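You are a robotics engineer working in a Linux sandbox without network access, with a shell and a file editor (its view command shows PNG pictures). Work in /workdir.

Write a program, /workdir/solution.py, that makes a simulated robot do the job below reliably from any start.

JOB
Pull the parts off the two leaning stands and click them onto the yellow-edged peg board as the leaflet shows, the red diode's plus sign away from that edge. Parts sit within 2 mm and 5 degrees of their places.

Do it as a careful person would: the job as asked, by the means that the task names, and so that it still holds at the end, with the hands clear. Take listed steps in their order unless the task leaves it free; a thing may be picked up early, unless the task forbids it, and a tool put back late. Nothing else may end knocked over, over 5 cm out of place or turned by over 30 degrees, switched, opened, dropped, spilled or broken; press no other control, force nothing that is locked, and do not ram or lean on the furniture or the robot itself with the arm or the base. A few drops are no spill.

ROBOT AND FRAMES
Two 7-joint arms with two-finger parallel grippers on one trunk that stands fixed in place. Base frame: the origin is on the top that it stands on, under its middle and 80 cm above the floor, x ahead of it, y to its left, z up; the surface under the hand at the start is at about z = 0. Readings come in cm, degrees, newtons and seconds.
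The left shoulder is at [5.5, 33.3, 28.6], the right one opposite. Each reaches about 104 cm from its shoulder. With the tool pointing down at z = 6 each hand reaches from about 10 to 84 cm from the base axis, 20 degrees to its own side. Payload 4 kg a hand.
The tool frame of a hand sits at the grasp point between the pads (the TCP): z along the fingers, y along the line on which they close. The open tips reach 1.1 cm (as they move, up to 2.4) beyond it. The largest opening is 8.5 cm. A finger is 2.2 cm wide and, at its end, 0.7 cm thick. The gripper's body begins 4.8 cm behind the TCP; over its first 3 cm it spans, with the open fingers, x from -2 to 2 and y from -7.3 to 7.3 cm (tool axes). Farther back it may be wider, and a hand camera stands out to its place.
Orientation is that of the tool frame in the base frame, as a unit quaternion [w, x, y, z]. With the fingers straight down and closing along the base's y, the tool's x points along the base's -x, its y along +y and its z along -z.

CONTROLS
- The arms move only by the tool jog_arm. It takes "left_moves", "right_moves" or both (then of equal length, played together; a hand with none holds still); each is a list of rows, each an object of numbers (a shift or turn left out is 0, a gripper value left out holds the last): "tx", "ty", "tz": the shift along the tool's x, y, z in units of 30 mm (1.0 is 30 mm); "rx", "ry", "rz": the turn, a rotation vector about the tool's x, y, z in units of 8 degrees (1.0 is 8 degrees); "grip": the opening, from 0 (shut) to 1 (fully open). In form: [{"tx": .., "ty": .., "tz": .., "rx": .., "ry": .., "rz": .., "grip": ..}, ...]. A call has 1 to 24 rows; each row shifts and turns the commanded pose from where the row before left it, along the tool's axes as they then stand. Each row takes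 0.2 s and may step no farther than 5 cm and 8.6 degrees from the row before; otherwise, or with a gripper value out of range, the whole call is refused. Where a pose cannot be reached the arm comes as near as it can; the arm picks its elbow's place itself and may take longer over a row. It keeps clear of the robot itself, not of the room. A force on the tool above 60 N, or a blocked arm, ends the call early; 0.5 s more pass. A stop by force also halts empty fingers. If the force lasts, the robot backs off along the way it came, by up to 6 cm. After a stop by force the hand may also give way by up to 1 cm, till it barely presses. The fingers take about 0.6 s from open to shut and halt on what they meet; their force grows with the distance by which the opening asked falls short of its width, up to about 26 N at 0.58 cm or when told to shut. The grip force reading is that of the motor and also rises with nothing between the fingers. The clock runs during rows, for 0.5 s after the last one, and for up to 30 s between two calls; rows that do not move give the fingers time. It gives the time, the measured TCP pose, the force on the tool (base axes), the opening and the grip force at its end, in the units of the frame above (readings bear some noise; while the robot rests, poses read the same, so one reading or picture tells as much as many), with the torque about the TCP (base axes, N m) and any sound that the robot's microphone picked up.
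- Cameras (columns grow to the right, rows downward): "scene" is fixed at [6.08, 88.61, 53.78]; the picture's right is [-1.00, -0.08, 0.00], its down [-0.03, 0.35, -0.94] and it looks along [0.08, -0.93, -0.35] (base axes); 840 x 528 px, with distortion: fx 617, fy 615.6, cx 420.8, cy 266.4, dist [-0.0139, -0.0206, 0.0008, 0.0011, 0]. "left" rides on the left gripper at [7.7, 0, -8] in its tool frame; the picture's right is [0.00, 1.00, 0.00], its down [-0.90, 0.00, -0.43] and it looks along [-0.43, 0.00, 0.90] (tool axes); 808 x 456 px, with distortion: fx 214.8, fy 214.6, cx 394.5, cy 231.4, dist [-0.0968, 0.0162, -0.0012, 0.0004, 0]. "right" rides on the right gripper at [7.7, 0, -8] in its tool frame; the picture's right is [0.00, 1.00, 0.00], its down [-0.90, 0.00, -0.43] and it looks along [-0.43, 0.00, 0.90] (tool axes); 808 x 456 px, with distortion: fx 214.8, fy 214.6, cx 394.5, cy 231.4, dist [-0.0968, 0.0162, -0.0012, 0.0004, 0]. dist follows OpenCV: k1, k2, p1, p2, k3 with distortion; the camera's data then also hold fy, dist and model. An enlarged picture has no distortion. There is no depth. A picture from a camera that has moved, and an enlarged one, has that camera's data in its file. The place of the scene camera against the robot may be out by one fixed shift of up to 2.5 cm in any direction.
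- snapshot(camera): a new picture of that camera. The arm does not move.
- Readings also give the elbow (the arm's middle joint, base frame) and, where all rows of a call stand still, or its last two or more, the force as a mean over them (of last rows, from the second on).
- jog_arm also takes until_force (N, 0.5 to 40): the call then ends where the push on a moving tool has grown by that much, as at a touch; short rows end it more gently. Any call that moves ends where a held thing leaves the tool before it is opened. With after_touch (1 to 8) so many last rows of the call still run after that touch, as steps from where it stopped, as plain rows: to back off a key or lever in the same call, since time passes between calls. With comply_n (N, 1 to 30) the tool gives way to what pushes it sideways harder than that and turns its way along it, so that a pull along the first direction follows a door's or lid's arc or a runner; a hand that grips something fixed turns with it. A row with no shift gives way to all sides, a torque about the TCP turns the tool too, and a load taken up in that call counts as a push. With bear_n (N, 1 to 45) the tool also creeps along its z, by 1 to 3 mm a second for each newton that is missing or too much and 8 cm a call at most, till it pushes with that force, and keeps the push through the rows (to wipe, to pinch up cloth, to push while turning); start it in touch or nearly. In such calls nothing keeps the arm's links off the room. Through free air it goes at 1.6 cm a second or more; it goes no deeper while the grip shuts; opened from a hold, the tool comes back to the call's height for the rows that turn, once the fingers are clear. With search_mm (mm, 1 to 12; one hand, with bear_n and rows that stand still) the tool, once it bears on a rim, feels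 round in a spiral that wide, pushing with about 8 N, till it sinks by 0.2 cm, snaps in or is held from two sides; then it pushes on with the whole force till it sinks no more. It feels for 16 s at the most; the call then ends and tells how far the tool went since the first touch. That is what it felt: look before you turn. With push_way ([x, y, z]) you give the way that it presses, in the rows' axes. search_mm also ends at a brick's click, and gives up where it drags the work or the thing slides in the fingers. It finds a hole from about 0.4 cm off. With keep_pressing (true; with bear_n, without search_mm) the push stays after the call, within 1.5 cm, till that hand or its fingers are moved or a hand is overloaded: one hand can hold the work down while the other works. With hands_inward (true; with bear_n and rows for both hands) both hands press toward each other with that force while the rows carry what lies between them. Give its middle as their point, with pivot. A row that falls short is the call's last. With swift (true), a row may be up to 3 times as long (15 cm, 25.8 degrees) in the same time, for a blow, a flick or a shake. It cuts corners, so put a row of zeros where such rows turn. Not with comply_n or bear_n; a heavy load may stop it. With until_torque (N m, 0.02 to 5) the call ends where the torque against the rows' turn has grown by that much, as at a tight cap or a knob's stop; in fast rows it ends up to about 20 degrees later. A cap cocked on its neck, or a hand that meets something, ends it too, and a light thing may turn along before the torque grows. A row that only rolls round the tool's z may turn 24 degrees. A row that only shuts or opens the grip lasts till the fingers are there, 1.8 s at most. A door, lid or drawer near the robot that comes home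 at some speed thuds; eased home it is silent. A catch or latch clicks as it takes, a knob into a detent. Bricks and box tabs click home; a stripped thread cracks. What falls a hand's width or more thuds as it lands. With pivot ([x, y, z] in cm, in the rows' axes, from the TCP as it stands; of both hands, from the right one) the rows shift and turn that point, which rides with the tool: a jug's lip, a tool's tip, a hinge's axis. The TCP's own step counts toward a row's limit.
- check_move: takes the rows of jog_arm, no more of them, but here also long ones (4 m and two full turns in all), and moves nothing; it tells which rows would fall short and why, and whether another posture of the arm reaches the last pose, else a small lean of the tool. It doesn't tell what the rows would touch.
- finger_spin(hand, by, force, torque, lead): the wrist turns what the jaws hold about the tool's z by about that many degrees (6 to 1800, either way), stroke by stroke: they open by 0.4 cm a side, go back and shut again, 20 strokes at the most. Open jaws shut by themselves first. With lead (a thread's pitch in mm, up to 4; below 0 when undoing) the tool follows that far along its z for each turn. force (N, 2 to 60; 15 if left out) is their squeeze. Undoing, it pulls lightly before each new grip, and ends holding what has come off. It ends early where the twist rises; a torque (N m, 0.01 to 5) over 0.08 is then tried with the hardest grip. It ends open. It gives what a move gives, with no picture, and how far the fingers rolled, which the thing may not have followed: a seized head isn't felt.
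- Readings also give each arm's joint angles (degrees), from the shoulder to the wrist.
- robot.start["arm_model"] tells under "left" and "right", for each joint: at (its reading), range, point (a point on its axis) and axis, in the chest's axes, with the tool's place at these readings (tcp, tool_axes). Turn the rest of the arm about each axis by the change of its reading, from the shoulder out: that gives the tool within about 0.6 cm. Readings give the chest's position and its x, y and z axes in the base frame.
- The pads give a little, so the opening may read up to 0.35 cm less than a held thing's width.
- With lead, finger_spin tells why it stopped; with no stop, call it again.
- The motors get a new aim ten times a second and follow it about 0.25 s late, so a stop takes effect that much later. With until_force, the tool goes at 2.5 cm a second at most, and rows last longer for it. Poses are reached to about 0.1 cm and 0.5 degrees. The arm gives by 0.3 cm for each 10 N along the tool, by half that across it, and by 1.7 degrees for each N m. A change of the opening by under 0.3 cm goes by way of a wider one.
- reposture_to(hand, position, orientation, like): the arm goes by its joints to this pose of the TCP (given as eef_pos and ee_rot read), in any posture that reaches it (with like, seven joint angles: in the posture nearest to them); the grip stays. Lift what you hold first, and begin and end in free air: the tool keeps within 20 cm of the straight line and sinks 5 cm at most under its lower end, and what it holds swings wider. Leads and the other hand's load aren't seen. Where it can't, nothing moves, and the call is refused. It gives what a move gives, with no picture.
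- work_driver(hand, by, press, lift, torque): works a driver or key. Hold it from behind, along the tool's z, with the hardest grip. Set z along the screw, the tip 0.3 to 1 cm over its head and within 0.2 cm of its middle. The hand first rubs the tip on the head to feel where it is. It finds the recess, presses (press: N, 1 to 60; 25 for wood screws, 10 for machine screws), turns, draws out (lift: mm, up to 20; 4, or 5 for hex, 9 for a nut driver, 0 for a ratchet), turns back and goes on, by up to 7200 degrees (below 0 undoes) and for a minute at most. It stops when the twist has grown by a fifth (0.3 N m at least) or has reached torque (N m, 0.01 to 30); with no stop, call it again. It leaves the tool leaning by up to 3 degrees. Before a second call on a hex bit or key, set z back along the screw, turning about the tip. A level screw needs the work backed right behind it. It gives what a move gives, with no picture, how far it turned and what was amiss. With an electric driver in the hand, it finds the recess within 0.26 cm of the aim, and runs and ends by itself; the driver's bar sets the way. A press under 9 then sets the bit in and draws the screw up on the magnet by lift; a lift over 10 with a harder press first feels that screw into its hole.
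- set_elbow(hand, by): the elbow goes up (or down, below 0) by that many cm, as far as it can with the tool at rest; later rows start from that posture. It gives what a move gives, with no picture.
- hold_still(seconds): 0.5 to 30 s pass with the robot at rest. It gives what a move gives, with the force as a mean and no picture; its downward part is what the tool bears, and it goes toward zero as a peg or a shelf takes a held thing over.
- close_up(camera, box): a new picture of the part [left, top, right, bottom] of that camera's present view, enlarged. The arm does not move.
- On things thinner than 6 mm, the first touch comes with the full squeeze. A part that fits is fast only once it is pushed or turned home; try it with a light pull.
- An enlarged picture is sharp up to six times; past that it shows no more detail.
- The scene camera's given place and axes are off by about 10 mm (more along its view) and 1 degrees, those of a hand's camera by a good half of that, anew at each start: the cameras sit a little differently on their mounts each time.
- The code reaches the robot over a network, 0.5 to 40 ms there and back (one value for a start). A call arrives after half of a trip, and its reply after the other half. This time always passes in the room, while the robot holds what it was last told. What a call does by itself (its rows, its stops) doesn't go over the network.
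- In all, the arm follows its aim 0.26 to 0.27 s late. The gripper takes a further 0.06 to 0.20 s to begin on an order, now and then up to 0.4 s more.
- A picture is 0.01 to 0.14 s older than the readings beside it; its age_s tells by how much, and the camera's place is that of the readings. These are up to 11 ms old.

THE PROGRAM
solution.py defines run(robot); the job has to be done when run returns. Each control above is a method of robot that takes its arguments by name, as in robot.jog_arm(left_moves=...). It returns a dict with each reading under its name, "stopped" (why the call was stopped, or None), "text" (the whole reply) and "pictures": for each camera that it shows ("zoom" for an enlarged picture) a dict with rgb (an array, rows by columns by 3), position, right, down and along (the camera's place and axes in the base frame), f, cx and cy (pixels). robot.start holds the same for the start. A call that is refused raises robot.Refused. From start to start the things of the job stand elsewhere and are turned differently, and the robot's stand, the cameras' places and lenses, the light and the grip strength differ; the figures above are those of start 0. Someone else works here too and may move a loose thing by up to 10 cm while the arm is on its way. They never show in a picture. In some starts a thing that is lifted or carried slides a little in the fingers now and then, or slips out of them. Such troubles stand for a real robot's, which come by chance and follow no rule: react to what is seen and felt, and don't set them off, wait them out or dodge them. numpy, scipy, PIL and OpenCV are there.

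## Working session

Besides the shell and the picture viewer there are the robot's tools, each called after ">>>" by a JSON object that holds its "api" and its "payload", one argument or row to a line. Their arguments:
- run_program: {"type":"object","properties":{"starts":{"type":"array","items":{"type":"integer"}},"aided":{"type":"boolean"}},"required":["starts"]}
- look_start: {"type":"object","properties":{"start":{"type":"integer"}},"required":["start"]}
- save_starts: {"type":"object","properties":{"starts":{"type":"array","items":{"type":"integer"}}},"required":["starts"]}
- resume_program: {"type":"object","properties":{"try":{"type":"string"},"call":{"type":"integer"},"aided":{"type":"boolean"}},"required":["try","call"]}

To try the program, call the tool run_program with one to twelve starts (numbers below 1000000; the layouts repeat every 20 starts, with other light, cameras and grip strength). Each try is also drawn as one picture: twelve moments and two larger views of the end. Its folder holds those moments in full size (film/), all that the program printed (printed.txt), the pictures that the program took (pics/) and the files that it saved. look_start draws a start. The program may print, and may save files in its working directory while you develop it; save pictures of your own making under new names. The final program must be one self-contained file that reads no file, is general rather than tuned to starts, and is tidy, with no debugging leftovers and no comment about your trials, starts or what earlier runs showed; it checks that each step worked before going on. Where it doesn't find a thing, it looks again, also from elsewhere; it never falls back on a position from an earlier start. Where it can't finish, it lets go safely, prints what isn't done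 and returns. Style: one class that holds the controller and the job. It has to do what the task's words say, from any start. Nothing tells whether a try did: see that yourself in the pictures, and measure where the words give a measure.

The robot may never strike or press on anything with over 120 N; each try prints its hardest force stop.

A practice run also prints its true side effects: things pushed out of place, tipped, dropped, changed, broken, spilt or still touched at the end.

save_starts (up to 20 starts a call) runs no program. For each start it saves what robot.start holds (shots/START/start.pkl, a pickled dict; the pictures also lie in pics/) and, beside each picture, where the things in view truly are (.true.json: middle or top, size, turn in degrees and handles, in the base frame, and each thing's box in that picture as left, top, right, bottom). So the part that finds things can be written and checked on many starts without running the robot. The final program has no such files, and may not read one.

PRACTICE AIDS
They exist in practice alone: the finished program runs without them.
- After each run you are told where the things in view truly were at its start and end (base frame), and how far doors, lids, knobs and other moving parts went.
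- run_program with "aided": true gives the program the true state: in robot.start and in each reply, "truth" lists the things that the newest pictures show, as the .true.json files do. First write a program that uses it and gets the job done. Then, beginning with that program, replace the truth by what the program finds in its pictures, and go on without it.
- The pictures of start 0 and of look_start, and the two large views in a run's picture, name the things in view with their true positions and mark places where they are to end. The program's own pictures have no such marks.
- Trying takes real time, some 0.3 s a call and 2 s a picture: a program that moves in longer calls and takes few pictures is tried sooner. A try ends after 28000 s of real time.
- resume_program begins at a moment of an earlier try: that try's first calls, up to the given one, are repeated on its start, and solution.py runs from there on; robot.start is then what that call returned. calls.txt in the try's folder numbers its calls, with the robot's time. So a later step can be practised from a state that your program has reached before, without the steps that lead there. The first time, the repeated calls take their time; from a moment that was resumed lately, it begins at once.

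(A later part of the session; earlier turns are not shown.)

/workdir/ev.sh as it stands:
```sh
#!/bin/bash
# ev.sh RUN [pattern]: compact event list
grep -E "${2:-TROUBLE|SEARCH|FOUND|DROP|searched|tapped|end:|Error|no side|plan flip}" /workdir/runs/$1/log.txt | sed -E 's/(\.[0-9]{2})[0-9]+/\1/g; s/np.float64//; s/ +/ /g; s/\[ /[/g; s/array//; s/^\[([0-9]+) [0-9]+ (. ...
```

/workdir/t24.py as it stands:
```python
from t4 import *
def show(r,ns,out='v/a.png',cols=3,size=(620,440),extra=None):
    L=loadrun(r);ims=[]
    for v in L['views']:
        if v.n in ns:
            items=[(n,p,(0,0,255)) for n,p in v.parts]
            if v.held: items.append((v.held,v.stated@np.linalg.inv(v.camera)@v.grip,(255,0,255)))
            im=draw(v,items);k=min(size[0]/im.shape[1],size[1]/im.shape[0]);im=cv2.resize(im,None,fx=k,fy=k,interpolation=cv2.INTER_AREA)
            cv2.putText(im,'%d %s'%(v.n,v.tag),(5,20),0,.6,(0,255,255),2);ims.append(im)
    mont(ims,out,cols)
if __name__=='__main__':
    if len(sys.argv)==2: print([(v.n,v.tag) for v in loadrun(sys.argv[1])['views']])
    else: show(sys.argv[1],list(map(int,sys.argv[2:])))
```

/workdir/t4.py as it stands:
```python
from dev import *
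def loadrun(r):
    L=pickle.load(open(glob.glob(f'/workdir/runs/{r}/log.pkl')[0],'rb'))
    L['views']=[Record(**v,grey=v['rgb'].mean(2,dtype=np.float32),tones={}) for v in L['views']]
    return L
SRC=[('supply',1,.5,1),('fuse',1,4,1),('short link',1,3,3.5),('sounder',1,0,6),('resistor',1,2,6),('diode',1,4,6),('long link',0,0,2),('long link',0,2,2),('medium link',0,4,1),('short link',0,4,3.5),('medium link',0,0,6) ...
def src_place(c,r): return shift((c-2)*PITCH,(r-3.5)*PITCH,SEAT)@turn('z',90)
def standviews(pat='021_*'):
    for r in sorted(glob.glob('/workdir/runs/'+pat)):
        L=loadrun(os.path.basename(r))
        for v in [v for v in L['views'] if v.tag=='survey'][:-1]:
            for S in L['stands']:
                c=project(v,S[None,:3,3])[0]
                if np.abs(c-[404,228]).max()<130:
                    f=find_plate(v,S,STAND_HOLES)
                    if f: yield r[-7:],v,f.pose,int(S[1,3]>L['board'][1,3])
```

>>> {"api": "run_program", "payload": {
  "starts": [120,121,122,123,124,125,126,127,128,129,130,131]
}}

```text
start 120: the program ran to its end; ended at 890 s after 593 calls; force stops 0; side effects: none; picture: runs/035_start120/film.png
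truly, at the start (base frame, cm): yellow-edged peg board middle [33.6, 6.7, 0.8], turned -91.0 degrees; supply block middle [17.5, 31.2, 5.4], turned -93.0 degrees; fuse card middle [17.4, 21.4, 4.8], turned -3.0 degrees; sounder card middle [29.0, 32.0, 13.5], turned -3.0 degrees; resistor card middle [28.7, 26.4, 13.5], turned -3.0 degrees; long link middle [23.9, -7.6, 6.5], turned -2.0 degrees; medium link middle [32.7, -8.0, 13.4], turned -2.0 degrees; diode card middle [28.4, 20.8, 13.5], turned -3.0 degrees; long link middle [23.7, -13.2, 6.5], turned -2.0 degrees; medium link middle [32.5, -13.6, 13.4], turned -2.0 degrees; medium link middle [21.2, -18.7, 4.8], turned -2.0 degrees; medium link middle [32.3, -19.2, 13.4], turned -2.0 degrees; short link middle [23.1, 23.9, 9.1], turned -3.0 degrees; short link middle [26.8, -19.0, 9.1], turned -2.0 degrees; link stand middle [27.4, -13.4, 7.8], turned -92.0 degrees; leaflet middle [60.3, 5.8, 13.3], turned -90.0 degrees
truly, at the end (base frame, cm): yellow-edged peg board middle [33.6, 6.7, 0.8], turned -91.0 degrees; supply block middle [28.5, 13.8, 2.5], turned -91.0 degrees; fuse card middle [25.5, 4.0, 1.7], turned -91.0 degrees; sounder card middle [33.9, 3.8, 1.8], turned -1.0 degrees; resistor card middle [28.2, -1.6, 1.8], turned -1.0 degrees; long link middle [42.3, 6.5, 1.7], turned -91.0 degrees; medium link middle [39.4, -1.9, 1.7], turned -1.0 degrees; diode card middle [33.8, -1.8, 2.5], turned 179.0 degrees; long link middle [36.8, 12.2, 2.4], turned -1.0 degrees; medium link middle [39.5, 3.7, 2.4], turned 179.0 degrees; medium link middle [25.6, 9.6, 2.4], turned 89.0 degrees; medium link middle [28.3, 4.0, 2.4], turned 179.0 degrees; short link middle [25.4, -0.2, 2.4], turned 89.0 degrees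; short link middle [42.2, -0.5, 2.4], turned -91.0 degrees; fan switch middle [25.1, 59.3, 2.4], slid to 0.0 (shut 0.0, open 0.6); battery block middle [27.9, 63.2, 1.6], turned -90.0 degrees
truly, parts that move: fan switch slides from 0 (shut) to 6 (open) mm: 0 at the start, 0 to 0 on the way, 0 at the end

start 121: the program ran to its end; ended at 985 s after 549 calls; force stops 1, the hardest at 60 N; side effects: none; picture: runs/035_start121/film.png
truly, at the start (base frame, cm): yellow-edged peg board middle [36.3, 36.6, 0.8], turned -89.0 degrees; supply block middle [18.2, 61.1, 5.4], turned -89.0 degrees; fuse card middle [18.8, 51.3, 4.8], turned 1.0 degrees; sounder card middle [29.7, 62.7, 13.5], turned 1.0 degrees; resistor card middle [29.7, 57.1, 13.5], turned 1.0 degrees; long link middle [18.2, 19.6, 6.5], turned 7.0 degrees; medium link middle [27.0, 20.7, 13.4], turned 7.0 degrees; diode card middle [29.9, 51.5, 13.5], turned 1.0 degrees; long link middle [18.9, 14.0, 6.5], turned 7.0 degrees; medium link middle [27.7, 15.1, 13.4], turned 7.0 degrees; medium link middle [17.4, 8.2, 4.8], turned 7.0 degrees; medium link middle [28.4, 9.6, 13.4], turned 7.0 degrees; short link middle [24.3, 54.2, 9.1], turned 1.0 degrees; short link middle [22.9, 8.9, 9.1], turned 7.0 degrees; red diode module middle [64.3, -6.4, 15.3], turned 180.0 degrees; module stand middle [24.6, 57.0, 7.8], turned -89.0 degrees
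truly, at the end (base frame, cm): yellow-edged peg board middle [36.3, 36.6, 0.8], turned -89.0 degrees; supply block middle [30.9, 43.6, 2.5], turned -90.0 degrees; fuse card middle [28.2, 33.7, 1.7], turned -89.0 degrees; sounder card middle [36.6, 33.8, 1.8], turned 1.0 degrees; resistor card middle [31.1, 28.2, 1.8], turned 1.0 degrees; long link middle [39.3, 42.3, 2.4], turned -179.0 degrees; medium link middle [31.0, 33.8, 2.4], turned -179.0 degrees; diode card middle [36.7, 28.2, 2.5], turned -180.0 degrees; long link middle [45.0, 36.7, 1.7], turned -89.0 degrees; medium link middle [42.3, 28.3, 1.7], turned -180.0 degrees; medium link middle [28.2, 39.3, 2.4], turned -89.0 degrees; medium link middle [42.2, 33.9, 2.4], turned -180.0 degrees; short link middle [28.3, 29.5, 2.4], turned 91.0 degrees; short link middle [45.1, 29.7, 2.4], turned -90.0 degrees; module stand middle [24.6, 57.0, 7.8], turned -89.0 degrees; reed switch module middle [25.1, 72.2, 1.6], turned -90.0 degrees
truly, parts that move: slide switch slides from 0 (shut) to 6 (open) mm: 0 at the start, 0 to 0 on the way, 0 at the end

start 122: the program ran to its end; ended at 769 s after 546 calls; force stops 0; side effects: none; picture: runs/035_start122/film.png
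truly, at the start (base frame, cm): yellow-edged peg board middle [29.2, 6.5, 0.8], turned -90.0 degrees; supply block middle [30.3, 31.4, 5.4], turned -86.0 degrees; fuse card middle [31.4, 21.6, 4.8], turned 4.0 degrees; sounder card middle [41.7, 33.5, 13.5], turned 4.0 degrees; resistor card middle [42.1, 27.9, 13.5], turned 4.0 degrees; long link middle [24.9, -8.0, 6.5], turned -2.0 degrees; medium link middle [33.7, -8.3, 13.4], turned -2.0 degrees; diode card middle [42.4, 22.3, 13.5], turned 4.0 degrees; long link middle [24.7, -13.6, 6.5], turned -2.0 degrees; medium link middle [33.5, -13.9, 13.4], turned -2.0 degrees; medium link middle [22.3, -19.1, 4.8], turned -2.0 degrees; medium link middle [33.3, -19.5, 13.4], turned -2.0 degrees; short link middle [36.8, 24.8, 9.1], turned 4.0 degrees; short link middle [27.8, -19.3, 9.1], turned -2.0 degrees; module stand middle [37.0, 27.6, 7.8], turned -86.0 degrees; three-stud link middle [52.5, 43.0, 0.9], turned -93.0 degrees
truly, at the end (base frame, cm): yellow-edged peg board middle [29.1, 6.5, 0.8], turned -90.0 degrees; supply block middle [23.9, 13.5, 2.5], turned -90.0 degrees; fuse card middle [21.1, 3.7, 1.7], turned -90.0 degrees; sounder card middle [29.5, 3.7, 1.8], turned 0.0 degrees; resistor card middle [23.9, -1.9, 1.8], turned 0.0 degrees; long link middle [37.9, 6.5, 1.7], turned -90.0 degrees; medium link middle [35.1, -1.9, 1.7], turned 0.0 degrees; diode card middle [29.5, -1.9, 2.5], turned -180.0 degrees; long link middle [32.3, 12.1, 2.4], turned 180.0 degrees; medium link middle [35.1, 3.7, 2.4], turned 180.0 degrees; medium link middle [21.1, 9.3, 2.4], turned 90.0 degrees; medium link middle [23.9, 3.7, 2.4], turned -180.0 degrees; short link middle [21.1, -0.5, 2.4], turned -90.0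 degrees; short link middle [37.9, -0.5, 2.4], turned -90.0 degrees; battery block middle [27.9, 63.2, 1.6], turned -90.0 degrees; fan switch module middle [25.1, 59.0, 1.6], turned -90.0 degrees

start 123: the program ran to its end; ended at 867 s after 541 calls; force stops 0; side effects: none; picture: runs/035_start123/film.png
truly, at the start (base frame, cm): yellow-edged peg board middle [31.1, 32.3, 0.8], turned -96.0 degrees; supply block middle [27.1, 58.4, 5.4], turned -92.0 degrees; fuse card middle [27.2, 48.6, 4.8], turned -2.0 degrees; sounder card middle [38.6, 59.4, 13.5], turned -2.0 degrees; resistor card middle [38.4, 53.8, 13.5], turned -2.0 degrees; long link middle [29.2, 14.9, 6.5], turned 6.0 degrees; medium link middle [37.9, 15.8, 13.4], turned 6.0 degrees; diode card middle [38.2, 48.2, 13.5], turned -2.0 degrees; long link middle [29.7, 9.3, 6.5], turned 6.0 degrees; medium link middle [38.5, 10.3, 13.4], turned 6.0 degrees; medium link middle [28.1, 3.6, 4.8], turned 6.0 degrees; medium link middle [39.1, 4.7, 13.4], turned 6.0 degrees; short link middle [32.8, 51.2, 9.1], turned -2.0 degrees; short link middle [33.6, 4.1, 9.1], turned 6.0 degrees; link stand middle [33.4, 9.7, 7.8], turned -84.0 degrees; red diode module middle [64.3, -11.4, 15.3], turned 180.0 degrees
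truly, at the end (base frame, cm): yellow-edged peg board middle [31.1, 31.9, 0.8], turned -96.0 degrees; supply block middle [26.6, 39.4, 2.5], turned -96.0 degrees; fuse card middle [22.8, 30.0, 1.7], turned -96.0 degrees; sounder card middle [31.2, 29.1, 1.8], turned -6.0 degrees; resistor card middle [25.0, 24.1, 1.8], turned -6.0 degrees; long link middle [34.8, 37.2, 2.4], turned -6.0 degrees; medium link middle [36.7, 28.6, 2.4], turned 174.0 degrees; diode card middle [30.6, 23.5, 2.5], turned 175.0 degrees; long link middle [39.8, 31.1, 1.7], turned -95.0 degrees; medium link middle [23.4, 35.5, 2.4], turned -96.0 degrees; medium link middle [25.6, 29.7, 2.4], turned 174.0 degrees; medium link middle [36.2, 23.0, 1.7], turned 173.0 degrees; short link middle [22.4, 25.8, 2.4], turned -95.0 degrees; short link middle [39.1, 24.1, 2.4], turned -96.0 degrees; fan middle [33.5, 75.6, 4.0], turned to -0.0 degrees (shut 0.0, open 360.0); reed switch module middle [25.1, 67.2, 1.6], turned -90.0 degrees
truly, parts that move: fan turns from 0 (shut) to 360 (open) degrees: -0 at the start, -0 to -0 on the way, -0 at the end; slide switch slides from 0 (shut) to 6 (open) mm: 0 at the start, 0 to 0 on the way, 0 at the end

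start 124: the program ran to its end; ended at 1431 s after 681 calls; force stops 0; side effects: none; picture: runs/035_start124/film.png
truly, at the start (base frame, cm): yellow-edged peg board middle [23.1, 25.6, 0.8], turned 95.0 degrees; supply block middle [16.7, 50.7, 5.4], turned -86.0 degrees; fuse card middle [17.8, 40.9, 4.8], turned 4.0 degrees; sounder card middle [28.1, 52.8, 13.5], turned 4.0 degrees; resistor card middle [28.4, 47.2, 13.5], turned 4.0 degrees; long link middle [15.2, 10.1, 6.5], turned 5.0 degrees; medium link middle [24.0, 10.9, 13.4], turned 5.0 degrees; diode card middle [28.8, 41.6, 13.5], turned 4.0 degrees; long link middle [15.7, 4.6, 6.5], turned 5.0 degrees; medium link middle [24.5, 5.3, 13.4], turned 5.0 degrees; medium link middle [13.9, -1.2, 4.8], turned 5.0 degrees; medium link middle [24.9, -0.3, 13.4], turned 5.0 degrees; short link middle [23.1, 44.1, 9.1], turned 4.0 degrees; short link middle [19.4, -0.8, 9.1], turned 5.0 degrees; red diode module middle [59.3, -16.4, 15.3], turned 180.0 degrees; leaflet middle [53.4, 27.6, 13.3], turned -105.0 degrees
truly, at the end (base frame, cm): yellow-edged peg board middle [23.2, 25.6, 0.8], turned 94.0 degrees; supply block middle [29.0, 19.0, 2.5], turned 94.0 degrees; fuse card middle [31.2, 62.2, 0.9], turned 62.0 degrees; sounder card middle [28.1, 52.8, 13.5], turned 4.0 degrees; resistor card middle [28.4, 47.2, 13.5], turned 4.0 degrees; long link middle [15.2, 10.1, 6.5], turned 5.0 degrees; medium link middle [24.0, 10.9, 13.4], turned 5.0 degrees; diode card middle [28.8, 41.6, 13.5], turned 4.0 degrees; long link middle [15.7, 4.6, 6.5], turned 5.0 degrees; medium link middle [24.5, 5.3, 13.4], turned 5.0 degrees; medium link middle [13.9, -1.2, 4.8], turned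 5.0 degrees; medium link middle [24.9, -0.3, 13.4], turned 5.0 degrees; short link middle [23.1, 44.1, 9.1], turned 4.0 degrees; short link middle [19.4, -0.8, 9.1], turned 5.0 degrees; fan middle [28.5, 70.6, 4.0], turned to -0.0 degrees (shut 0.0, open 360.0); speed knob middle [20.1, 73.4, 2.5], turned to -0.0 degrees (shut 0.0, open 180.0)
truly, parts that move: fan turns from 0 (shut) to 360 (open) degrees: -0 at the start, -0 to -0 on the way, -0 at the end; speed knob turns from 0 (shut) to 180 (open) degrees: -0 at the start, -0 to -0 on the way, -0 at the end; fan switch slides from 0 (shut) to 6 (open) mm: 0 at the start, 0 to 0 on the way, 0 at the end
Stopped: the fuse could not be put on (no fuse can be brought to its seat). Not on the board: fuse, sounder, resistor, long link, medium link, medium link, long link, diode, medium link, medium link, short link, short link.

start 125: the program ran to its end; ended at 831 s after 540 calls; force stops 0; side effects: none; picture: runs/035_start125/film.png
truly, at the start (base frame, cm): yellow-edged peg board middle [36.7, 6.2, 0.8], turned -84.0 degrees; supply block middle [21.5, 31.0, 5.4], turned -87.0 degrees; fuse card middle [22.5, 21.2, 4.8], turned 3.0 degrees; sounder card middle [32.9, 33.0, 13.5], turned 3.0 degrees; resistor card middle [33.2, 27.5, 13.5], turned 3.0 degrees; long link middle [18.8, -9.9, 6.5], turned 0.0 degrees; medium link middle [27.6, -10.0, 13.4], turned 0.0 degrees; diode card middle [33.5, 21.9, 13.5], turned 3.0 degrees; long link middle [18.8, -15.5, 6.5], turned 0.0 degrees; medium link middle [27.6, -15.6, 13.4], turned 0.0 degrees; medium link middle [16.5, -21.1, 4.8], turned 0.0 degrees; medium link middle [27.5, -21.2, 13.4], turned 0.0 degrees; short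 link middle [27.9, 24.3, 9.1], turned 3.0 degrees; short link middle [22.0, -21.2, 9.1], turned 0.0 degrees; link stand middle [22.4, -15.6, 7.8], turned -90.0 degrees; module stand middle [28.1, 27.1, 7.8], turned -87.0 degrees
truly, at the end (base frame, cm): yellow-edged peg board middle [36.7, 6.2, 0.8], turned -84.0 degrees; supply block middle [30.7, 12.6, 2.5], turned -85.0 degrees; fuse card middle [29.0, 2.6, 1.7], turned -84.0 degrees; sounder card middle [37.3, 3.5, 1.8], turned 6.0 degrees; resistor card middle [32.3, -2.7, 1.8], turned 6.0 degrees; long link middle [39.2, 12.1, 2.4], turned -174.0 degrees; medium link middle [42.9, 4.1, 2.4], turned -174.0 degrees; diode card middle [37.9, -2.1, 2.5], turned -174.0 degrees; long link middle [45.4, 7.1, 1.7], turned 96.0 degrees; medium link middle [28.4, 8.2, 2.4], turned 96.0 degrees; medium link middle [43.5, -1.5, 1.7], turned -174.0 degrees; medium link middle [31.8, 2.9, 2.4], turned -174.0 degrees; short link middle [29.4, -1.6, 2.4], turned -84.0 degrees; short link middle [46.1, 0.2, 2.4], turned 96.0 degrees; battery block middle [27.9, 63.2, 1.6], turned -90.0 degrees; fan switch module middle [25.1, 59.0, 1.6], turned -90.0 degrees
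truly, parts that move: fan switch slides from 0 (shut) to 6 (open) mm: 0 at the start, 0 to 0 on the way, 0 at the end

start 126: the program ran to its end; ended at 768 s after 518 calls; force stops 0; side effects: none; picture: runs/035_start126/film.png
truly, at the start (base frame, cm): yellow-edged peg board middle [30.4, 5.9, 0.8], turned -87.0 degrees; supply block middle [29.9, 31.5, 5.4], turned -97.0 degrees; fuse card middle [29.2, 21.7, 4.8], turned -7.0 degrees; sounder card middle [41.5, 31.5, 13.5], turned -7.0 degrees; resistor card middle [40.8, 26.0, 13.5], turned -7.0 degrees; long link middle [28.8, -9.3, 6.5], turned 3.0 degrees; medium link middle [37.6, -8.9, 13.4], turned 3.0 degrees; diode card middle [40.2, 20.4, 13.5], turned -7.0 degrees; long link middle [29.1, -14.9, 6.5], turned 3.0 degrees; medium link middle [37.9, -14.5, 13.4], turned 3.0 degrees; medium link middle [27.1, -20.6, 4.8], turned 3.0 degrees; medium link middle [38.1, -20.1, 13.4], turned 3.0 degrees; short link middle [35.0, 23.8, 9.1], turned -7.0 degrees; short link middle [32.6, -20.4, 9.1], turned 3.0 degrees; module stand middle [35.7, 26.6, 7.8], turned -97.0 degrees; link stand middle [32.7, -14.7, 7.8], turned -87.0 degrees
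truly, at the end (base frame, cm): yellow-edged peg board middle [30.4, 5.9, 0.8], turned -87.0 degrees; supply block middle [24.8, 12.6, 2.5], turned -87.0 degrees; fuse card middle [22.5, 2.6, 1.7], turned -87.0 degrees; sounder card middle [30.9, 3.1, 1.8], turned 4.0 degrees; resistor card middle [25.7, -2.8, 1.8], turned 3.0 degrees; long link middle [33.2, 11.7, 2.4], turned -176.0 degrees; medium link middle [36.8, -2.1, 1.7], turned -177.0 degrees; diode card middle [31.3, -2.5, 2.5], turned -176.0 degrees; long link middle [39.1, 6.4, 1.7], turned 93.0 degrees; medium link middle [22.2, 8.2, 2.4], turned 93.0 degrees; medium link middle [25.3, 2.8, 2.4], turned -176.0 degrees; medium link middle [36.5, 3.4, 2.4], turned -177.0 degrees; short link middle [39.6, -0.6, 2.4], turned -87.0 degrees; short link middle [22.8, -1.6, 2.4], turned 93.0 degrees; battery block middle [27.9, 63.2, 1.6], turned -90.0 degrees; fan switch module middle [25.1, 59.0, 1.6], turned -90.0 degrees
truly, parts that move: fan switch slides from 0 (shut) to 6 (open) mm: 0 at the start, 0 to 0 on the way, 0 at the end

start 127: the program ran to its end; ended at 781 s after 525 calls; force stops 0; side effects: none; picture: runs/035_start127/film.png
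truly, at the start (base frame, cm): yellow-edged peg board middle [27.8, 6.7, 0.8], turned -8.0 degrees; supply block middle [26.9, 33.6, 5.4], turned -92.0 degrees; fuse card middle [27.1, 23.8, 4.8], turned -2.0 degrees; sounder card middle [38.5, 34.6, 13.5], turned -2.0 degrees; resistor card middle [38.3, 29.0, 13.5], turned -2.0 degrees; long link middle [24.7, -8.9, 6.5], turned -3.0 degrees; medium link middle [33.5, -9.5, 13.4], turned -3.0 degrees; diode card middle [38.1, 23.4, 13.5], turned -2.0 degrees; long link middle [24.4, -14.5, 6.5], turned -3.0 degrees; medium link middle [33.2, -15.0, 13.4], turned -3.0 degrees; medium link middle [21.8, -20.0, 4.8], turned -3.0 degrees; medium link middle [32.8, -20.6, 13.4], turned -3.0 degrees; short link middle [32.7, 26.4, 9.1], turned -2.0 degrees; short link middle [27.3, -20.3, 9.1], turned -3.0 degrees; module stand middle [33.2, 29.2, 7.8], turned -92.0 degrees; leaflet middle [57.4, 3.0, 13.3], turned -97.0 degrees
truly, at the end (base frame, cm): yellow-edged peg board middle [27.8, 6.7, 0.8], turned -8.0 degrees; supply block middle [20.1, 2.5, 2.5], turned -8.0 degrees; fuse card middle [29.4, -1.7, 1.7], turned -8.0 degrees; sounder card middle [30.6, 6.7, 1.8], turned 82.0 degrees; resistor card middle [35.4, 0.3, 1.8], turned 82.0 degrees; long link middle [29.0, 15.4, 1.7], turned 172.0 degrees; medium link middle [31.4, 12.2, 2.4], turned -98.0 degrees; diode card middle [36.2, 5.9, 2.5], turned -98.0 degrees; long link middle [22.7, 10.6, 2.4], turned 82.0 degrees; medium link middle [23.9, -0.9, 2.4], turned 172.0 degrees; medium link middle [37.0, 11.4, 1.7], turned 82.0 degrees; medium link middle [29.8, 1.1, 2.4], turned 82.0 degrees; short link middle [33.6, -2.2, 2.4], turned 172.0 degrees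; short link middle [36.0, 14.4, 2.4], turned 172.0 degrees; fan switch middle [25.1, 59.3, 2.4], slid to 0.0 (shut 0.0, open 0.6); battery block middle [27.9, 63.2, 1.6], turned -90.0 degrees
truly, parts that move: fan switch slides from 0 (shut) to 6 (open) mm: 0 at the start, 0 to 0 on the way, 0 at the end

start 128: the program ran to its end; ended at 894 s after 582 calls; force stops 0; side effects: none; picture: runs/035_start128/film.png
truly, at the start (base frame, cm): yellow-edged peg board middle [39.3, 6.2, 0.8], turned 92.0 degrees; supply block middle [26.6, 29.8, 5.4], turned -83.0 degrees; fuse card middle [28.3, 20.1, 4.8], turned 7.0 degrees; sounder card middle [37.9, 32.6, 13.5], turned 7.0 degrees; resistor card middle [38.5, 27.0, 13.5], turned 7.0 degrees; long link middle [29.6, -7.8, 6.5], turned -4.0 degrees; medium link middle [38.4, -8.4, 13.4], turned -4.0 degrees; diode card middle [39.2, 21.5, 13.5], turned 7.0 degrees; long link middle [29.2, -13.3, 6.5], turned -4.0 degrees; medium link middle [38.0, -14.0, 13.4], turned -4.0 degrees; medium link middle [26.6, -18.8, 4.8], turned -4.0 degrees; medium link middle [37.6, -19.6, 13.4], turned -4.0 degrees; short link middle [33.4, 23.6, 9.1], turned 7.0 degrees; short link middle [32.1, -19.2, 9.1], turned -4.0 degrees; link stand middle [32.9, -13.6, 7.8], turned -94.0 degrees; module stand middle [33.5, 26.4, 7.8], turned -83.0 degrees
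truly, at the end (base frame, cm): yellow-edged peg board middle [39.1, 6.4, 0.8], turned 92.0 degrees; supply block middle [44.6, -0.5, 2.5], turned 92.0 degrees; fuse card middle [47.1, 9.4, 1.7], turned 92.0 degrees; sounder card middle [38.7, 9.1, 1.8], turned -178.0 degrees; resistor card middle [44.2, 14.9, 1.8], turned -178.0 degrees; long link middle [36.2, 0.7, 2.4], turned -178.0 degrees; medium link middle [44.3, 9.3, 2.4], turned -178.0 degrees; diode card middle [38.6, 14.7, 2.5], turned 2.0 degrees; long link middle [30.4, 6.1, 1.7], turned 92.0 degrees; medium link middle [33.1, 9.0, 2.4], turned -178.0 degrees; medium link middle [47.3, 3.8, 2.4], turned 92.0 degrees; medium link middle [33.0, 14.6, 1.7], turned 2.0 degrees; short link middle [47.0, 13.6, 2.4], turned 92.0 degrees; short link middle [30.2, 13.1, 2.4], turned 91.0 degrees; battery block middle [27.9, 63.2, 1.6], turned -90.0 degrees; fan switch module middle [25.1, 59.0, 1.6], turned -90.0 degrees
truly, parts that move: fan switch slides from 0 (shut) to 6 (open) mm: 0 at the start, 0 to 0 on the way, 0 at the end

start 129: the program ran to its end; ended at 1054 s after 653 calls; force stops 0; side effects: none; picture: runs/035_start129/film.png
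truly, at the start (base frame, cm): yellow-edged peg board middle [32.7, 6.0, 0.8], turned -87.0 degrees; supply block middle [16.7, 30.7, 5.4], turned -92.0 degrees; fuse card middle [16.8, 20.8, 4.8], turned -2.0 degrees; sounder card middle [28.2, 31.6, 13.5], turned -2.0 degrees; resistor card middle [28.0, 26.0, 13.5], turned -2.0 degrees; long link middle [24.7, -8.8, 6.5], turned -5.0 degrees; medium link middle [33.5, -9.5, 13.4], turned -5.0 degrees; diode card middle [27.8, 20.4, 13.5], turned -2.0 degrees; long link middle [24.2, -14.3, 6.5], turned -5.0 degrees; medium link middle [33.0, -15.1, 13.4], turned -5.0 degrees; medium link middle [21.6, -19.7, 4.8], turned -5.0 degrees; medium link middle [32.5, -20.7, 13.4], turned -5.0 degrees; short link middle [22.4, 23.4, 9.1], turned -2.0 degrees; short link middle [27.0, -20.2, 9.1], turned -5.0 degrees; leaflet middle [58.3, 4.9, 13.3], turned -91.0 degrees; link stand middle [27.9, -14.7, 7.8], turned -95.0 degrees
truly, at the end (base frame, cm): yellow-edged peg board middle [32.7, 6.1, 0.8], turned -87.0 degrees; supply block middle [27.1, 12.9, 2.5], turned -88.0 degrees; fuse card middle [24.8, 2.9, 1.7], turned -87.0 degrees; sounder card middle [33.2, 3.4, 1.8], turned 3.0 degrees; resistor card middle [27.9, -2.5, 1.8], turned 3.0 degrees; long link middle [35.5, 11.9, 2.4], turned -177.0 degrees; medium link middle [38.8, 3.6, 2.4], turned -177.0 degrees; diode card middle [33.5, -2.2, 2.5], turned -177.0 degrees; long link middle [41.4, 6.6, 1.7], turned 93.0 degrees; medium link middle [27.6, 3.1, 2.4], turned -177.0 degrees; medium link middle [24.5, 8.5, 2.4], turned 93.0 degrees; medium link middle [39.1, -1.9, 1.7], turned -177.0 degrees; short link middle [25.0, -1.3, 2.4], turned 93.0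 degrees; short link middle [41.8, -0.4, 2.4], turned -88.0 degrees; fan switch module middle [25.1, 59.0, 1.6], turned -90.0 degrees; three-stud link middle [30.7, 59.0, 1.6], turned -90.0 degrees
truly, parts that move: fan switch slides from 0 (shut) to 6 (open) mm: 0 at the start, 0 to 0 on the way, 0 at the end

start 130: the program ran to its end; ended at 818 s after 546 calls; force stops 0; side effects: none; picture: runs/035_start130/film.png
truly, at the start (base frame, cm): yellow-edged peg board middle [30.2, 6.8, 0.8], turned -91.0 degrees; supply block middle [27.5, 30.8, 5.4], turned -91.0 degrees; fuse card middle [27.8, 21.0, 4.8], turned -1.0 degrees; sounder card middle [39.1, 31.9, 13.5], turned -1.0 degrees; resistor card middle [38.9, 26.3, 13.5], turned -1.0 degrees; long link middle [28.3, -9.2, 6.5], turned 9.0 degrees; medium link middle [37.1, -7.8, 13.4], turned 9.0 degrees; diode card middle [38.8, 20.7, 13.5], turned -1.0 degrees; long link middle [29.2, -14.7, 6.5], turned 9.0 degrees; medium link middle [37.9, -13.3, 13.4], turned 9.0 degrees; medium link middle [27.9, -20.6, 4.8], turned 9.0 degrees; medium link middle [38.8, -18.8, 13.4], turned 9.0 degrees; short link middle [33.4, 23.6, 9.1], turned -1.0 degrees; short link middle [33.4, -19.7, 9.1], turned 9.0 degrees; link stand middle [32.8, -14.1, 7.8], turned -81.0 degrees; three-stud link middle [52.5, 43.0, 0.9], turned -93.0 degrees
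truly, at the end (base frame, cm): yellow-edged peg board middle [30.2, 6.8, 0.8], turned -91.0 degrees; supply block middle [25.0, 13.9, 2.5], turned -91.0 degrees; fuse card middle [22.0, 4.1, 1.7], turned -91.0 degrees; sounder card middle [30.4, 4.0, 1.8], turned -1.0 degrees; resistor card middle [24.8, -1.5, 1.8], turned -1.0 degrees; long link middle [33.3, 12.4, 2.4], turned 180.0 degrees; medium link middle [36.0, -1.6, 1.7], turned 179.0 degrees; diode card middle [30.4, -1.6, 2.5], turned 180.0 degrees; long link middle [38.9, 6.7, 1.7], turned 89.0 degrees; medium link middle [22.1, 9.7, 2.4], turned 90.0 degrees; medium link middle [24.8, 4.1, 2.4], turned 179.0 degrees; medium link middle [36.0, 4.0, 2.4], turned 179.0 degrees; short link middle [22.0, -0.1, 2.4], turned -90.0 degrees; short link middle [38.8, -0.3, 2.4], turned 88.0 degrees; battery block middle [27.9, 63.2, 1.6], turned -90.0 degrees; fan switch module middle [25.1, 59.0, 1.6], turned -90.0 degrees

start 131: the program ran to its end; ended at 1013 s after 620 calls; force stops 0; side effects: none; picture: runs/035_start131/film.png
truly, at the start (base frame, cm): yellow-edged peg board middle [29.0, 29.1, 0.8], turned -91.0 degrees; supply block middle [24.3, 57.9, 5.4], turned -98.0 degrees; fuse card middle [23.5, 48.2, 4.8], turned -8.0 degrees; sounder card middle [35.9, 57.8, 13.5], turned -8.0 degrees; resistor card middle [35.1, 52.3, 13.5], turned -8.0 degrees; long link middle [21.0, 14.4, 6.5], turned 4.0 degrees; medium link middle [29.8, 15.0, 13.4], turned 4.0 degrees; diode card middle [34.4, 46.7, 13.5], turned -8.0 degrees; long link middle [21.4, 8.8, 6.5], turned 4.0 degrees; medium link middle [30.2, 9.4, 13.4], turned 4.0 degrees; medium link middle [19.6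, 3.1, 4.8], turned 4.0 degrees; medium link middle [30.6, 3.8, 13.4], turned 4.0 degrees; short link middle [29.3, 50.2, 9.1], turned -8.0 degrees; short link middle [25.1, 3.4, 9.1], turned 4.0 degrees; link stand middle [25.1, 9.0, 7.8], turned -86.0 degrees; module stand middle [30.1, 52.9, 7.8], turned -98.0 degrees
truly, at the end (base frame, cm): yellow-edged peg board middle [29.0, 29.0, 0.8], turned -91.0 degrees; supply block middle [23.9, 36.1, 2.5], turned -92.0 degrees; fuse card middle [20.9, 26.3, 1.7], turned -91.0 degrees; sounder card middle [29.3, 26.2, 1.8], turned -1.0 degrees; resistor card middle [23.6, 20.7, 1.8], turned -1.0 degrees; long link middle [37.8, 28.8, 1.7], turned -91.0 degrees; medium link middle [34.8, 20.4, 1.7], turned 179.0 degrees; diode card middle [29.2, 20.6, 2.5], turned 179.0 degrees; long link middle [32.3, 34.5, 2.4], turned 179.0 degrees; medium link middle [21.0, 31.9, 2.4], turned -91.0 degrees; medium link middle [23.7, 26.3, 2.4], turned -1.0 degrees; medium link middle [34.9, 26.0, 2.4], turned 179.0 degrees; short link middle [20.8, 22.1, 2.4], turned -91.0 degrees; short link middle [37.6, 21.8, 2.4], turned 89.0 degrees; fan middle [28.5, 75.6, 4.0], turned to -0.0 degrees (shut 0.0, open 360.0); three-stud link middle [25.7, 67.2, 1.6], turned -90.0 degrees
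truly, parts that move: fan turns from 0 (shut) to 360 (open) degrees: -0 at the start, -0 to -0 on the way, -0 at the end; slide switch slides from 0 (shut) to 6 (open) mm: 0 at the start, 0 to 0 on the way, 0 at the end
```

```bash
cd /workdir; for s in 120 121 122 123 125 126 127 128 129 130 131; do echo "== $s"; ./ev.sh 035_start$s 'TROUBLE|SEARCH|FOUND|searched|tapped|NO LEAN|REFIT|REFUSED|plan flip' 120; done; echo == 124;  ./ev.sh 035_start124 'TROUBLE|SEARCH|FOUND|plan|closed|handover' 150 | head -40; grep -cE "FAIL|TROUBLE" f0.txt
```

```text
== 120
262r searched [-0.11 0.18 -0.02 0.29 -0.02 -0.01] [0.7, 0.1, 0.8] True
512l searched [0.21 -0. -0.04 0.32 0.21 -0.18] [0.2, 1.7, -0.1] True
== 121
129l searched [-0.11 -0.16 0. -0.55 0.1 -0.1 ] [-0.3, 0.3, 1.8] True
285r searched [0.15 -0.01 -0.12 -0.22 0.2 -0.2 ] [-0.7, -0.8, 0.8] True
390l NO LEAN
425l searched [0.1 0.11 -0.1 0.24 -0.01 -0.09] [-0.3, -0.3, 0.3] True
531l REFIT failed
== 122
94r TROUBLE RuntimeError('the right hand cannot reach [29.1 31.4 7.3]')
130r searched [-0.05 -0.01 -0.05 0.67 -0.42 0.14] [-1.6, -1.1, 2.2] True
== 123
427r searched [-0.15 0.07 0.07 0.46 -0.09 0.16] [0.8, -0.1, 1.3] True
463r searched [-0.16 0.1 -0.02 -0.3 -0.1 0.25] [-1.2, -0.1, 0.8] True
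== 125
278l searched [0.21 0.1 -0.05 0.53 0.26 -0.1 ] [-0.5, 0.2, 0.9] True
342l searched [0.22 0.04 0.02 0.02 0.21 0.04] [1.0, -0.6, -0.1] True
419l searched [0.2 0.07 0. 0.5 0.64 -0.02] [-0.1, -1.0, 0.2] True
456l searched [0.22 0.05 0. 0.39 -0.08 -0.02] [0.7, -0.2, 0.1] True
485l REFIT failed
491l REFIT failed
495l searched [-0.07 0.14 0.23 0.09 -0.15 -0.08] [-0.7, -0.8, 0.6] True
== 126
161r searched [0.11 0.12 0.04 0.05 0.2 0.22] [-0.2, 0.2, 0.6] True
322l searched [0.13 -0.12 0.03 0.08 0.36 0.25] [-0.3, -0.4, 1.4] True
363r searched [0.04 -0.23 0.08 0.14 -0.2 0.22] [-1.2, 0.1, 0.2] True
== 127
469l REFIT failed
475l REFIT failed
== 128
102r searched [0.13 0.16 0.09 -0.34 0.61 -0.05] [-1.1, 0.4, 0.9] True
167r searched [-0.11 0.18 0.07 -0.61 0.24 0.07] [-0.2, 0.5, 0.3] True
189r TROUBLE RuntimeError('the resistor has slipped out of the fingers')
211r SEARCH resistor 0.98 0 [40.09 15.27 1.18 -88.99 0.22 -0.22]
226r FOUND 0.98 0 [40.09 15.26 1.18 -88.98 0.13 -0.05] None
471l searched [-0.2 0.04 0.13 0.12 -0.03 0.06] [0.9, 1.4, 0.2] True
499l REFIT failed
== 129
309l NO LEAN
377l TROUBLE RuntimeError('the long link has slipped out of the fingers')
400l SEARCH long link 0.89 0 [35.54 11.94 2.05 -177.41 -0.22 6.81]
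415l FOUND 0.89 0 [35.52 11.95 2.07 -177.32 -0.03 5.26] None
484r searched [0.19 0.08 0.02 -0.14 0.51 0.22] [0.3, -0.6, 0.9] True
513l TROUBLE RuntimeError('the medium link has slipped out of the fingers')
533l SEARCH medium link 0.77 0 [28.2 -0.67 1.84 -171.36 -7.13 0.97]
550l FOUND 0.87 0 [28.2 -0.72 1.87 -171.39 -7.49 9.83] None
576l searched [0.09 0.15 -0.04 -0.62 -0.35 -0.18] [-0.6, -1.3, 1.2] True
== 130
194r searched [-0.12 -0.16 -0.07 -0.02 0.96 0.07] [-0.8, -0.7, 0.5] True
257l NO LEAN
409l TROUBLE RuntimeError('the medium link has slipped out of the fingers')
436l SEARCH medium link 0.92 0 [18.72 -13.41 0.03 96.52 0.27 2.4 ]
451l FOUND 0.91 0 [18.69 -13.41 0.07 96.39 0.15 4.91] None
== 131
180l searched [0.06 0.19 -0.01 0.29 -0.39 0.31] [0.5, 1.0, 1.0] True
311l REFIT failed
320l searched [-0.16 -0.09 0.07 -0.29 0.32 0.09] [-0.5, 0.6, 0.5] True
529r REFIT failed
610l searched [0.12 0.19 0.11 0.19 0.2 -0.01] [0.2, 0.6, 0.9] True
== 124
88r plan ('supply', 0.5, 1, 0, 90) 227 left (90, 0, 24) [17.54 50.78 4.48 3.51 -38.18 0.27] [27.21 24.43 1.5 -130.63 0.14 0.05]
108l closed 7.68 7.6 [0.2, -0.9, 0.4]
112l TROUBLE RuntimeError('the supply has slipped out of the fingers')
135l SEARCH supply 0.61 180 [14.07 51.99 2.42 -179.05 36.66 1.14]
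152l FOUND 0.76 0 [14.13 51.95 2.4 1.02 -36.76 0.73] None
152l plan ('supply', 0.5, 1, 0, 90) 139 right (270, 0, 24) [14.13 51.95 2.4 1.02 -36.76 1.18] 
160r TROUBLE RuntimeError('the right hand finds no way to [12.4 52. 4.8]')
165r plan ('supply', 0.5, 1, 0, 90) 177 right (270, 0, 24) [14.13 51.95 2.4 1.02 -36.76 1.18] 
166r TROUBLE RuntimeError('the right hand finds no way to [12.4 52. 4.8]')
171r plan ('supply', 0.5, 1, 0, 90) 207 left (90, 0, 12) [14.13 51.95 2.4 1.02 -36.76 1.18] [40. 34.47 0. 60. 0. 0. ]
184l closed 7.7 7.6 [-2.7, -0.3, 3.2]
197l plan ('supply', 0.5, 1, 0, 90) 64 right (180, -2, 36) [40. 34.47 0. 60. 0. 0. ] 
217r closed 4.67 4.74 [-0.4, 0.5, -0.3]
238r plan ('fuse', 4, 0, 0, 0) 148 left (90, 0, 46) [18.18 40.99 4.44 3.59 -38.18 0.25] [10. 19.51 0. -90. 0. 0. ]
259l closed 7.67 7.6 [-1.8, 0.0, 1.9]
263l TROUBLE RuntimeError('the fuse has slipped out of the fingers')
285l SEARCH fuse 0.59 180 [18.69 44.6 5.48 145.07 34.08 -32.48]
306l FOUND 0.95 0 [18.75 44.56 5.38 -34.41 -33.76 31.44] None
306l plan ('fuse', 4, 0, 0, 0) 50 left (180, 0, 36) [18.75 44.56 5.38 -34.41 -33.76 27.89] 
319l closed 2.1 2.06 [0.1, 0.0, 0.3]
327l TROUBLE RuntimeError('the fuse has slipped out of the fingers')
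348l SEARCH fuse 0.51 180 [29.06 53.14 0.35 -176.73 -0.76 -9.53]
378l SEARCH fuse 0.55 180 [13. 37. -0.15 0.05 0.17 1.91]
416l SEARCH fuse 0.33 0 [32.08 32.46 1.05 96.25 -2.15 26.22]
435l SEARCH fuse 0.31 180 [30.28 13.15 17.21 72.39 -1.63 -53.92]
451l SEARCH fuse 0.21 180 [17.78 14.14 0.23 -175.82 -1.06 36.61]
465l SEARCH fuse 0.56 0 [32.64 29.19 1.86 93.63 -6.19 64.24]
502r SEARCH fuse 0.33 180 [33.96 53.93 19.41 -84.24 7.7 25.66]
518r SEARCH fuse 0.31 0 [32.77 24.72 1.07 94.17 0.51 40.28]
533r SEARCH fuse 0.57 0 [35.08 62.85 18.72 57.99 23.11 -48.01]
567r SEARCH fuse 0.23 180 [18.73 -7.43 6.87 -87.36 -3.49 36.51]
583r SEARCH fuse 0.22 180 [17.47 13.81 1.39 0.19 14.56 -18.66]
598r SEARCH fuse 0.52 180 [29.88 41.52 0.39 3.76 0.21 -1.39]
615r FOUND 0.59 180 [29.88 41.57 0.66 3.52 -0.13 39.97] None
615r TROUBLE RuntimeError('no fuse can be brought to its seat')
620r TROUBLE RuntimeError('no fuse can be brought to its seat')
0
```

```bash
cd /workdir && awk -F'[][ ]+' '($2>=100 && $2<=113)||($2>=255&&$2<=264)||($2>=318&&$2<=328)' runs/035_start124/log.txt | grep -v CHECK | sed -E 's/ +/ /g' | cut -c1-200; awk '($1>=107&&$1<=113)||($1>=258&&$1<=264)||($1>=319&&$1<=328)' runs/035_start124/calls.txt | cut -c1-150; python t24.py 035_start124 | cut -c1-600
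```

```text
[100 181 l] follow travel [ 13.08 52.19 10.04 -101.69 -18.44 -139.33] [ -96 36 18 130 -38 62 -117] [-0.04 0.02 0.04]
[101 181 l] check supply [ 0. 0.02 0.03 -0.1 -0.02 0.17] 1.0
[103 183 l] follow close_in [ 15.72 50.55 6.82 -101.57 -18.62 -139.27] [ -95 42 15 134 -45 55 -112] [-0.04 -0.08 -0.02]
[107 187 l] at [-0. -0.02 0.07 0.03 -0.05 -0.03]
[108 189 l] closed 7.68 7.6 [0.2, -0.9, 0.4]
[109 191 l] follow travel [ 28.04 23.71 7.19 139.43 -23.95 179.84] False False
[112 200 l] jog_arm ['stopped in row 7 (left hand): the held thing left the tool; the commanded pose is now the measured one']
[112 200 l] TROUBLE RuntimeError('the supply has slipped out of the fingers')
[258 502 l] at [ 0.03 -0.03 0. -0.22 0.07 0.2 ]
[259 503 l] closed 7.67 7.6 [-1.8, 0.0, 1.9]
[260 505 l] follow travel [ 13.26 19.51 9.97 180. -46. 180. ] False False
[263 518 l] jog_arm ['stopped in row 8 (left hand): the held thing left the tool; the commanded pose is now the measured one']
[263 518 l] TROUBLE RuntimeError('the fuse has slipped out of the fingers')
[318 653 l] at [ 0.06 -0.07 0.09 -0.4 0.27 0.02]
[319 654 l] closed 2.1 2.06 [0.1, 0.0, 0.3]
[320 656 l] follow travel [ 31.31 25.76 9.6 94.5 -35.9 179.93] False False
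[326 676 l] follow rise [ 32.44 64.34 32. 49.87 0. 180. ] [-78 18 -39 87 11 79 -11] [ 0.01 -0.04 -0.01]
[327 678 l] reposture [16 14 0 88 0 78 0] [-62 17 -31 87 9 79 -9]
[327 678 l] reposture_to ['heard: thud', 'stopped (left hand): the held thing left the tool; the commanded pose is now the measured one']
[327 678 l] TROUBLE RuntimeError('the fuse has slipped out of the fingers')
107 187.3 s jog_arm
108 189.0 s jog_arm
109 190.6 s jog_arm
110 195.6 s check_move
111 197.8 s jog_arm
112 199.7 s jog_arm
113 201.2 s jog_arm
258 501.6 s jog_arm
259 503.2 s jog_arm
260 504.6 s jog_arm
261 514.4 s check_move
262 516.5 s jog_arm
263 518.5 s jog_arm
264 520.0 s jog_arm
319 654.0 s jog_arm
320 655.6 s jog_arm
321 662.1 s check_move
322 664.1 s jog_arm
323 669.5 s jog_arm
324 674.0 s jog_arm
325 675.6 s set_elbow
326 676.3 s jog_arm
327 678.2 s reposture_to
328 679.6 s jog_arm
[(101, 'check_part'), (116, 'find_board'), (117, 'find_board'), (151, 'look_for'), (163, 'find_board'), (164, 'find_board'), (165, 'find_board'), (169, 'find_board'), (170, 'find_board'), (171, 'find_board'), (252, 'check_part'), (267, 'find_board'), (268, 'find_board'), (331, 'find_board'), (332, 'find_board'), (603, 'look_for'), (608, 'look_for'), (614, 'look_for'), (618, 'find_board'), (619, 'find_board'), (620, 'find_board'), (623, 'find_board'), (624, 'find_board'), (625, 'find_board'), (628, 'find_board'), (629, 'find_board'), (630, 'find_board'), (633, 'find_board'), (634, 'find_board')
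```

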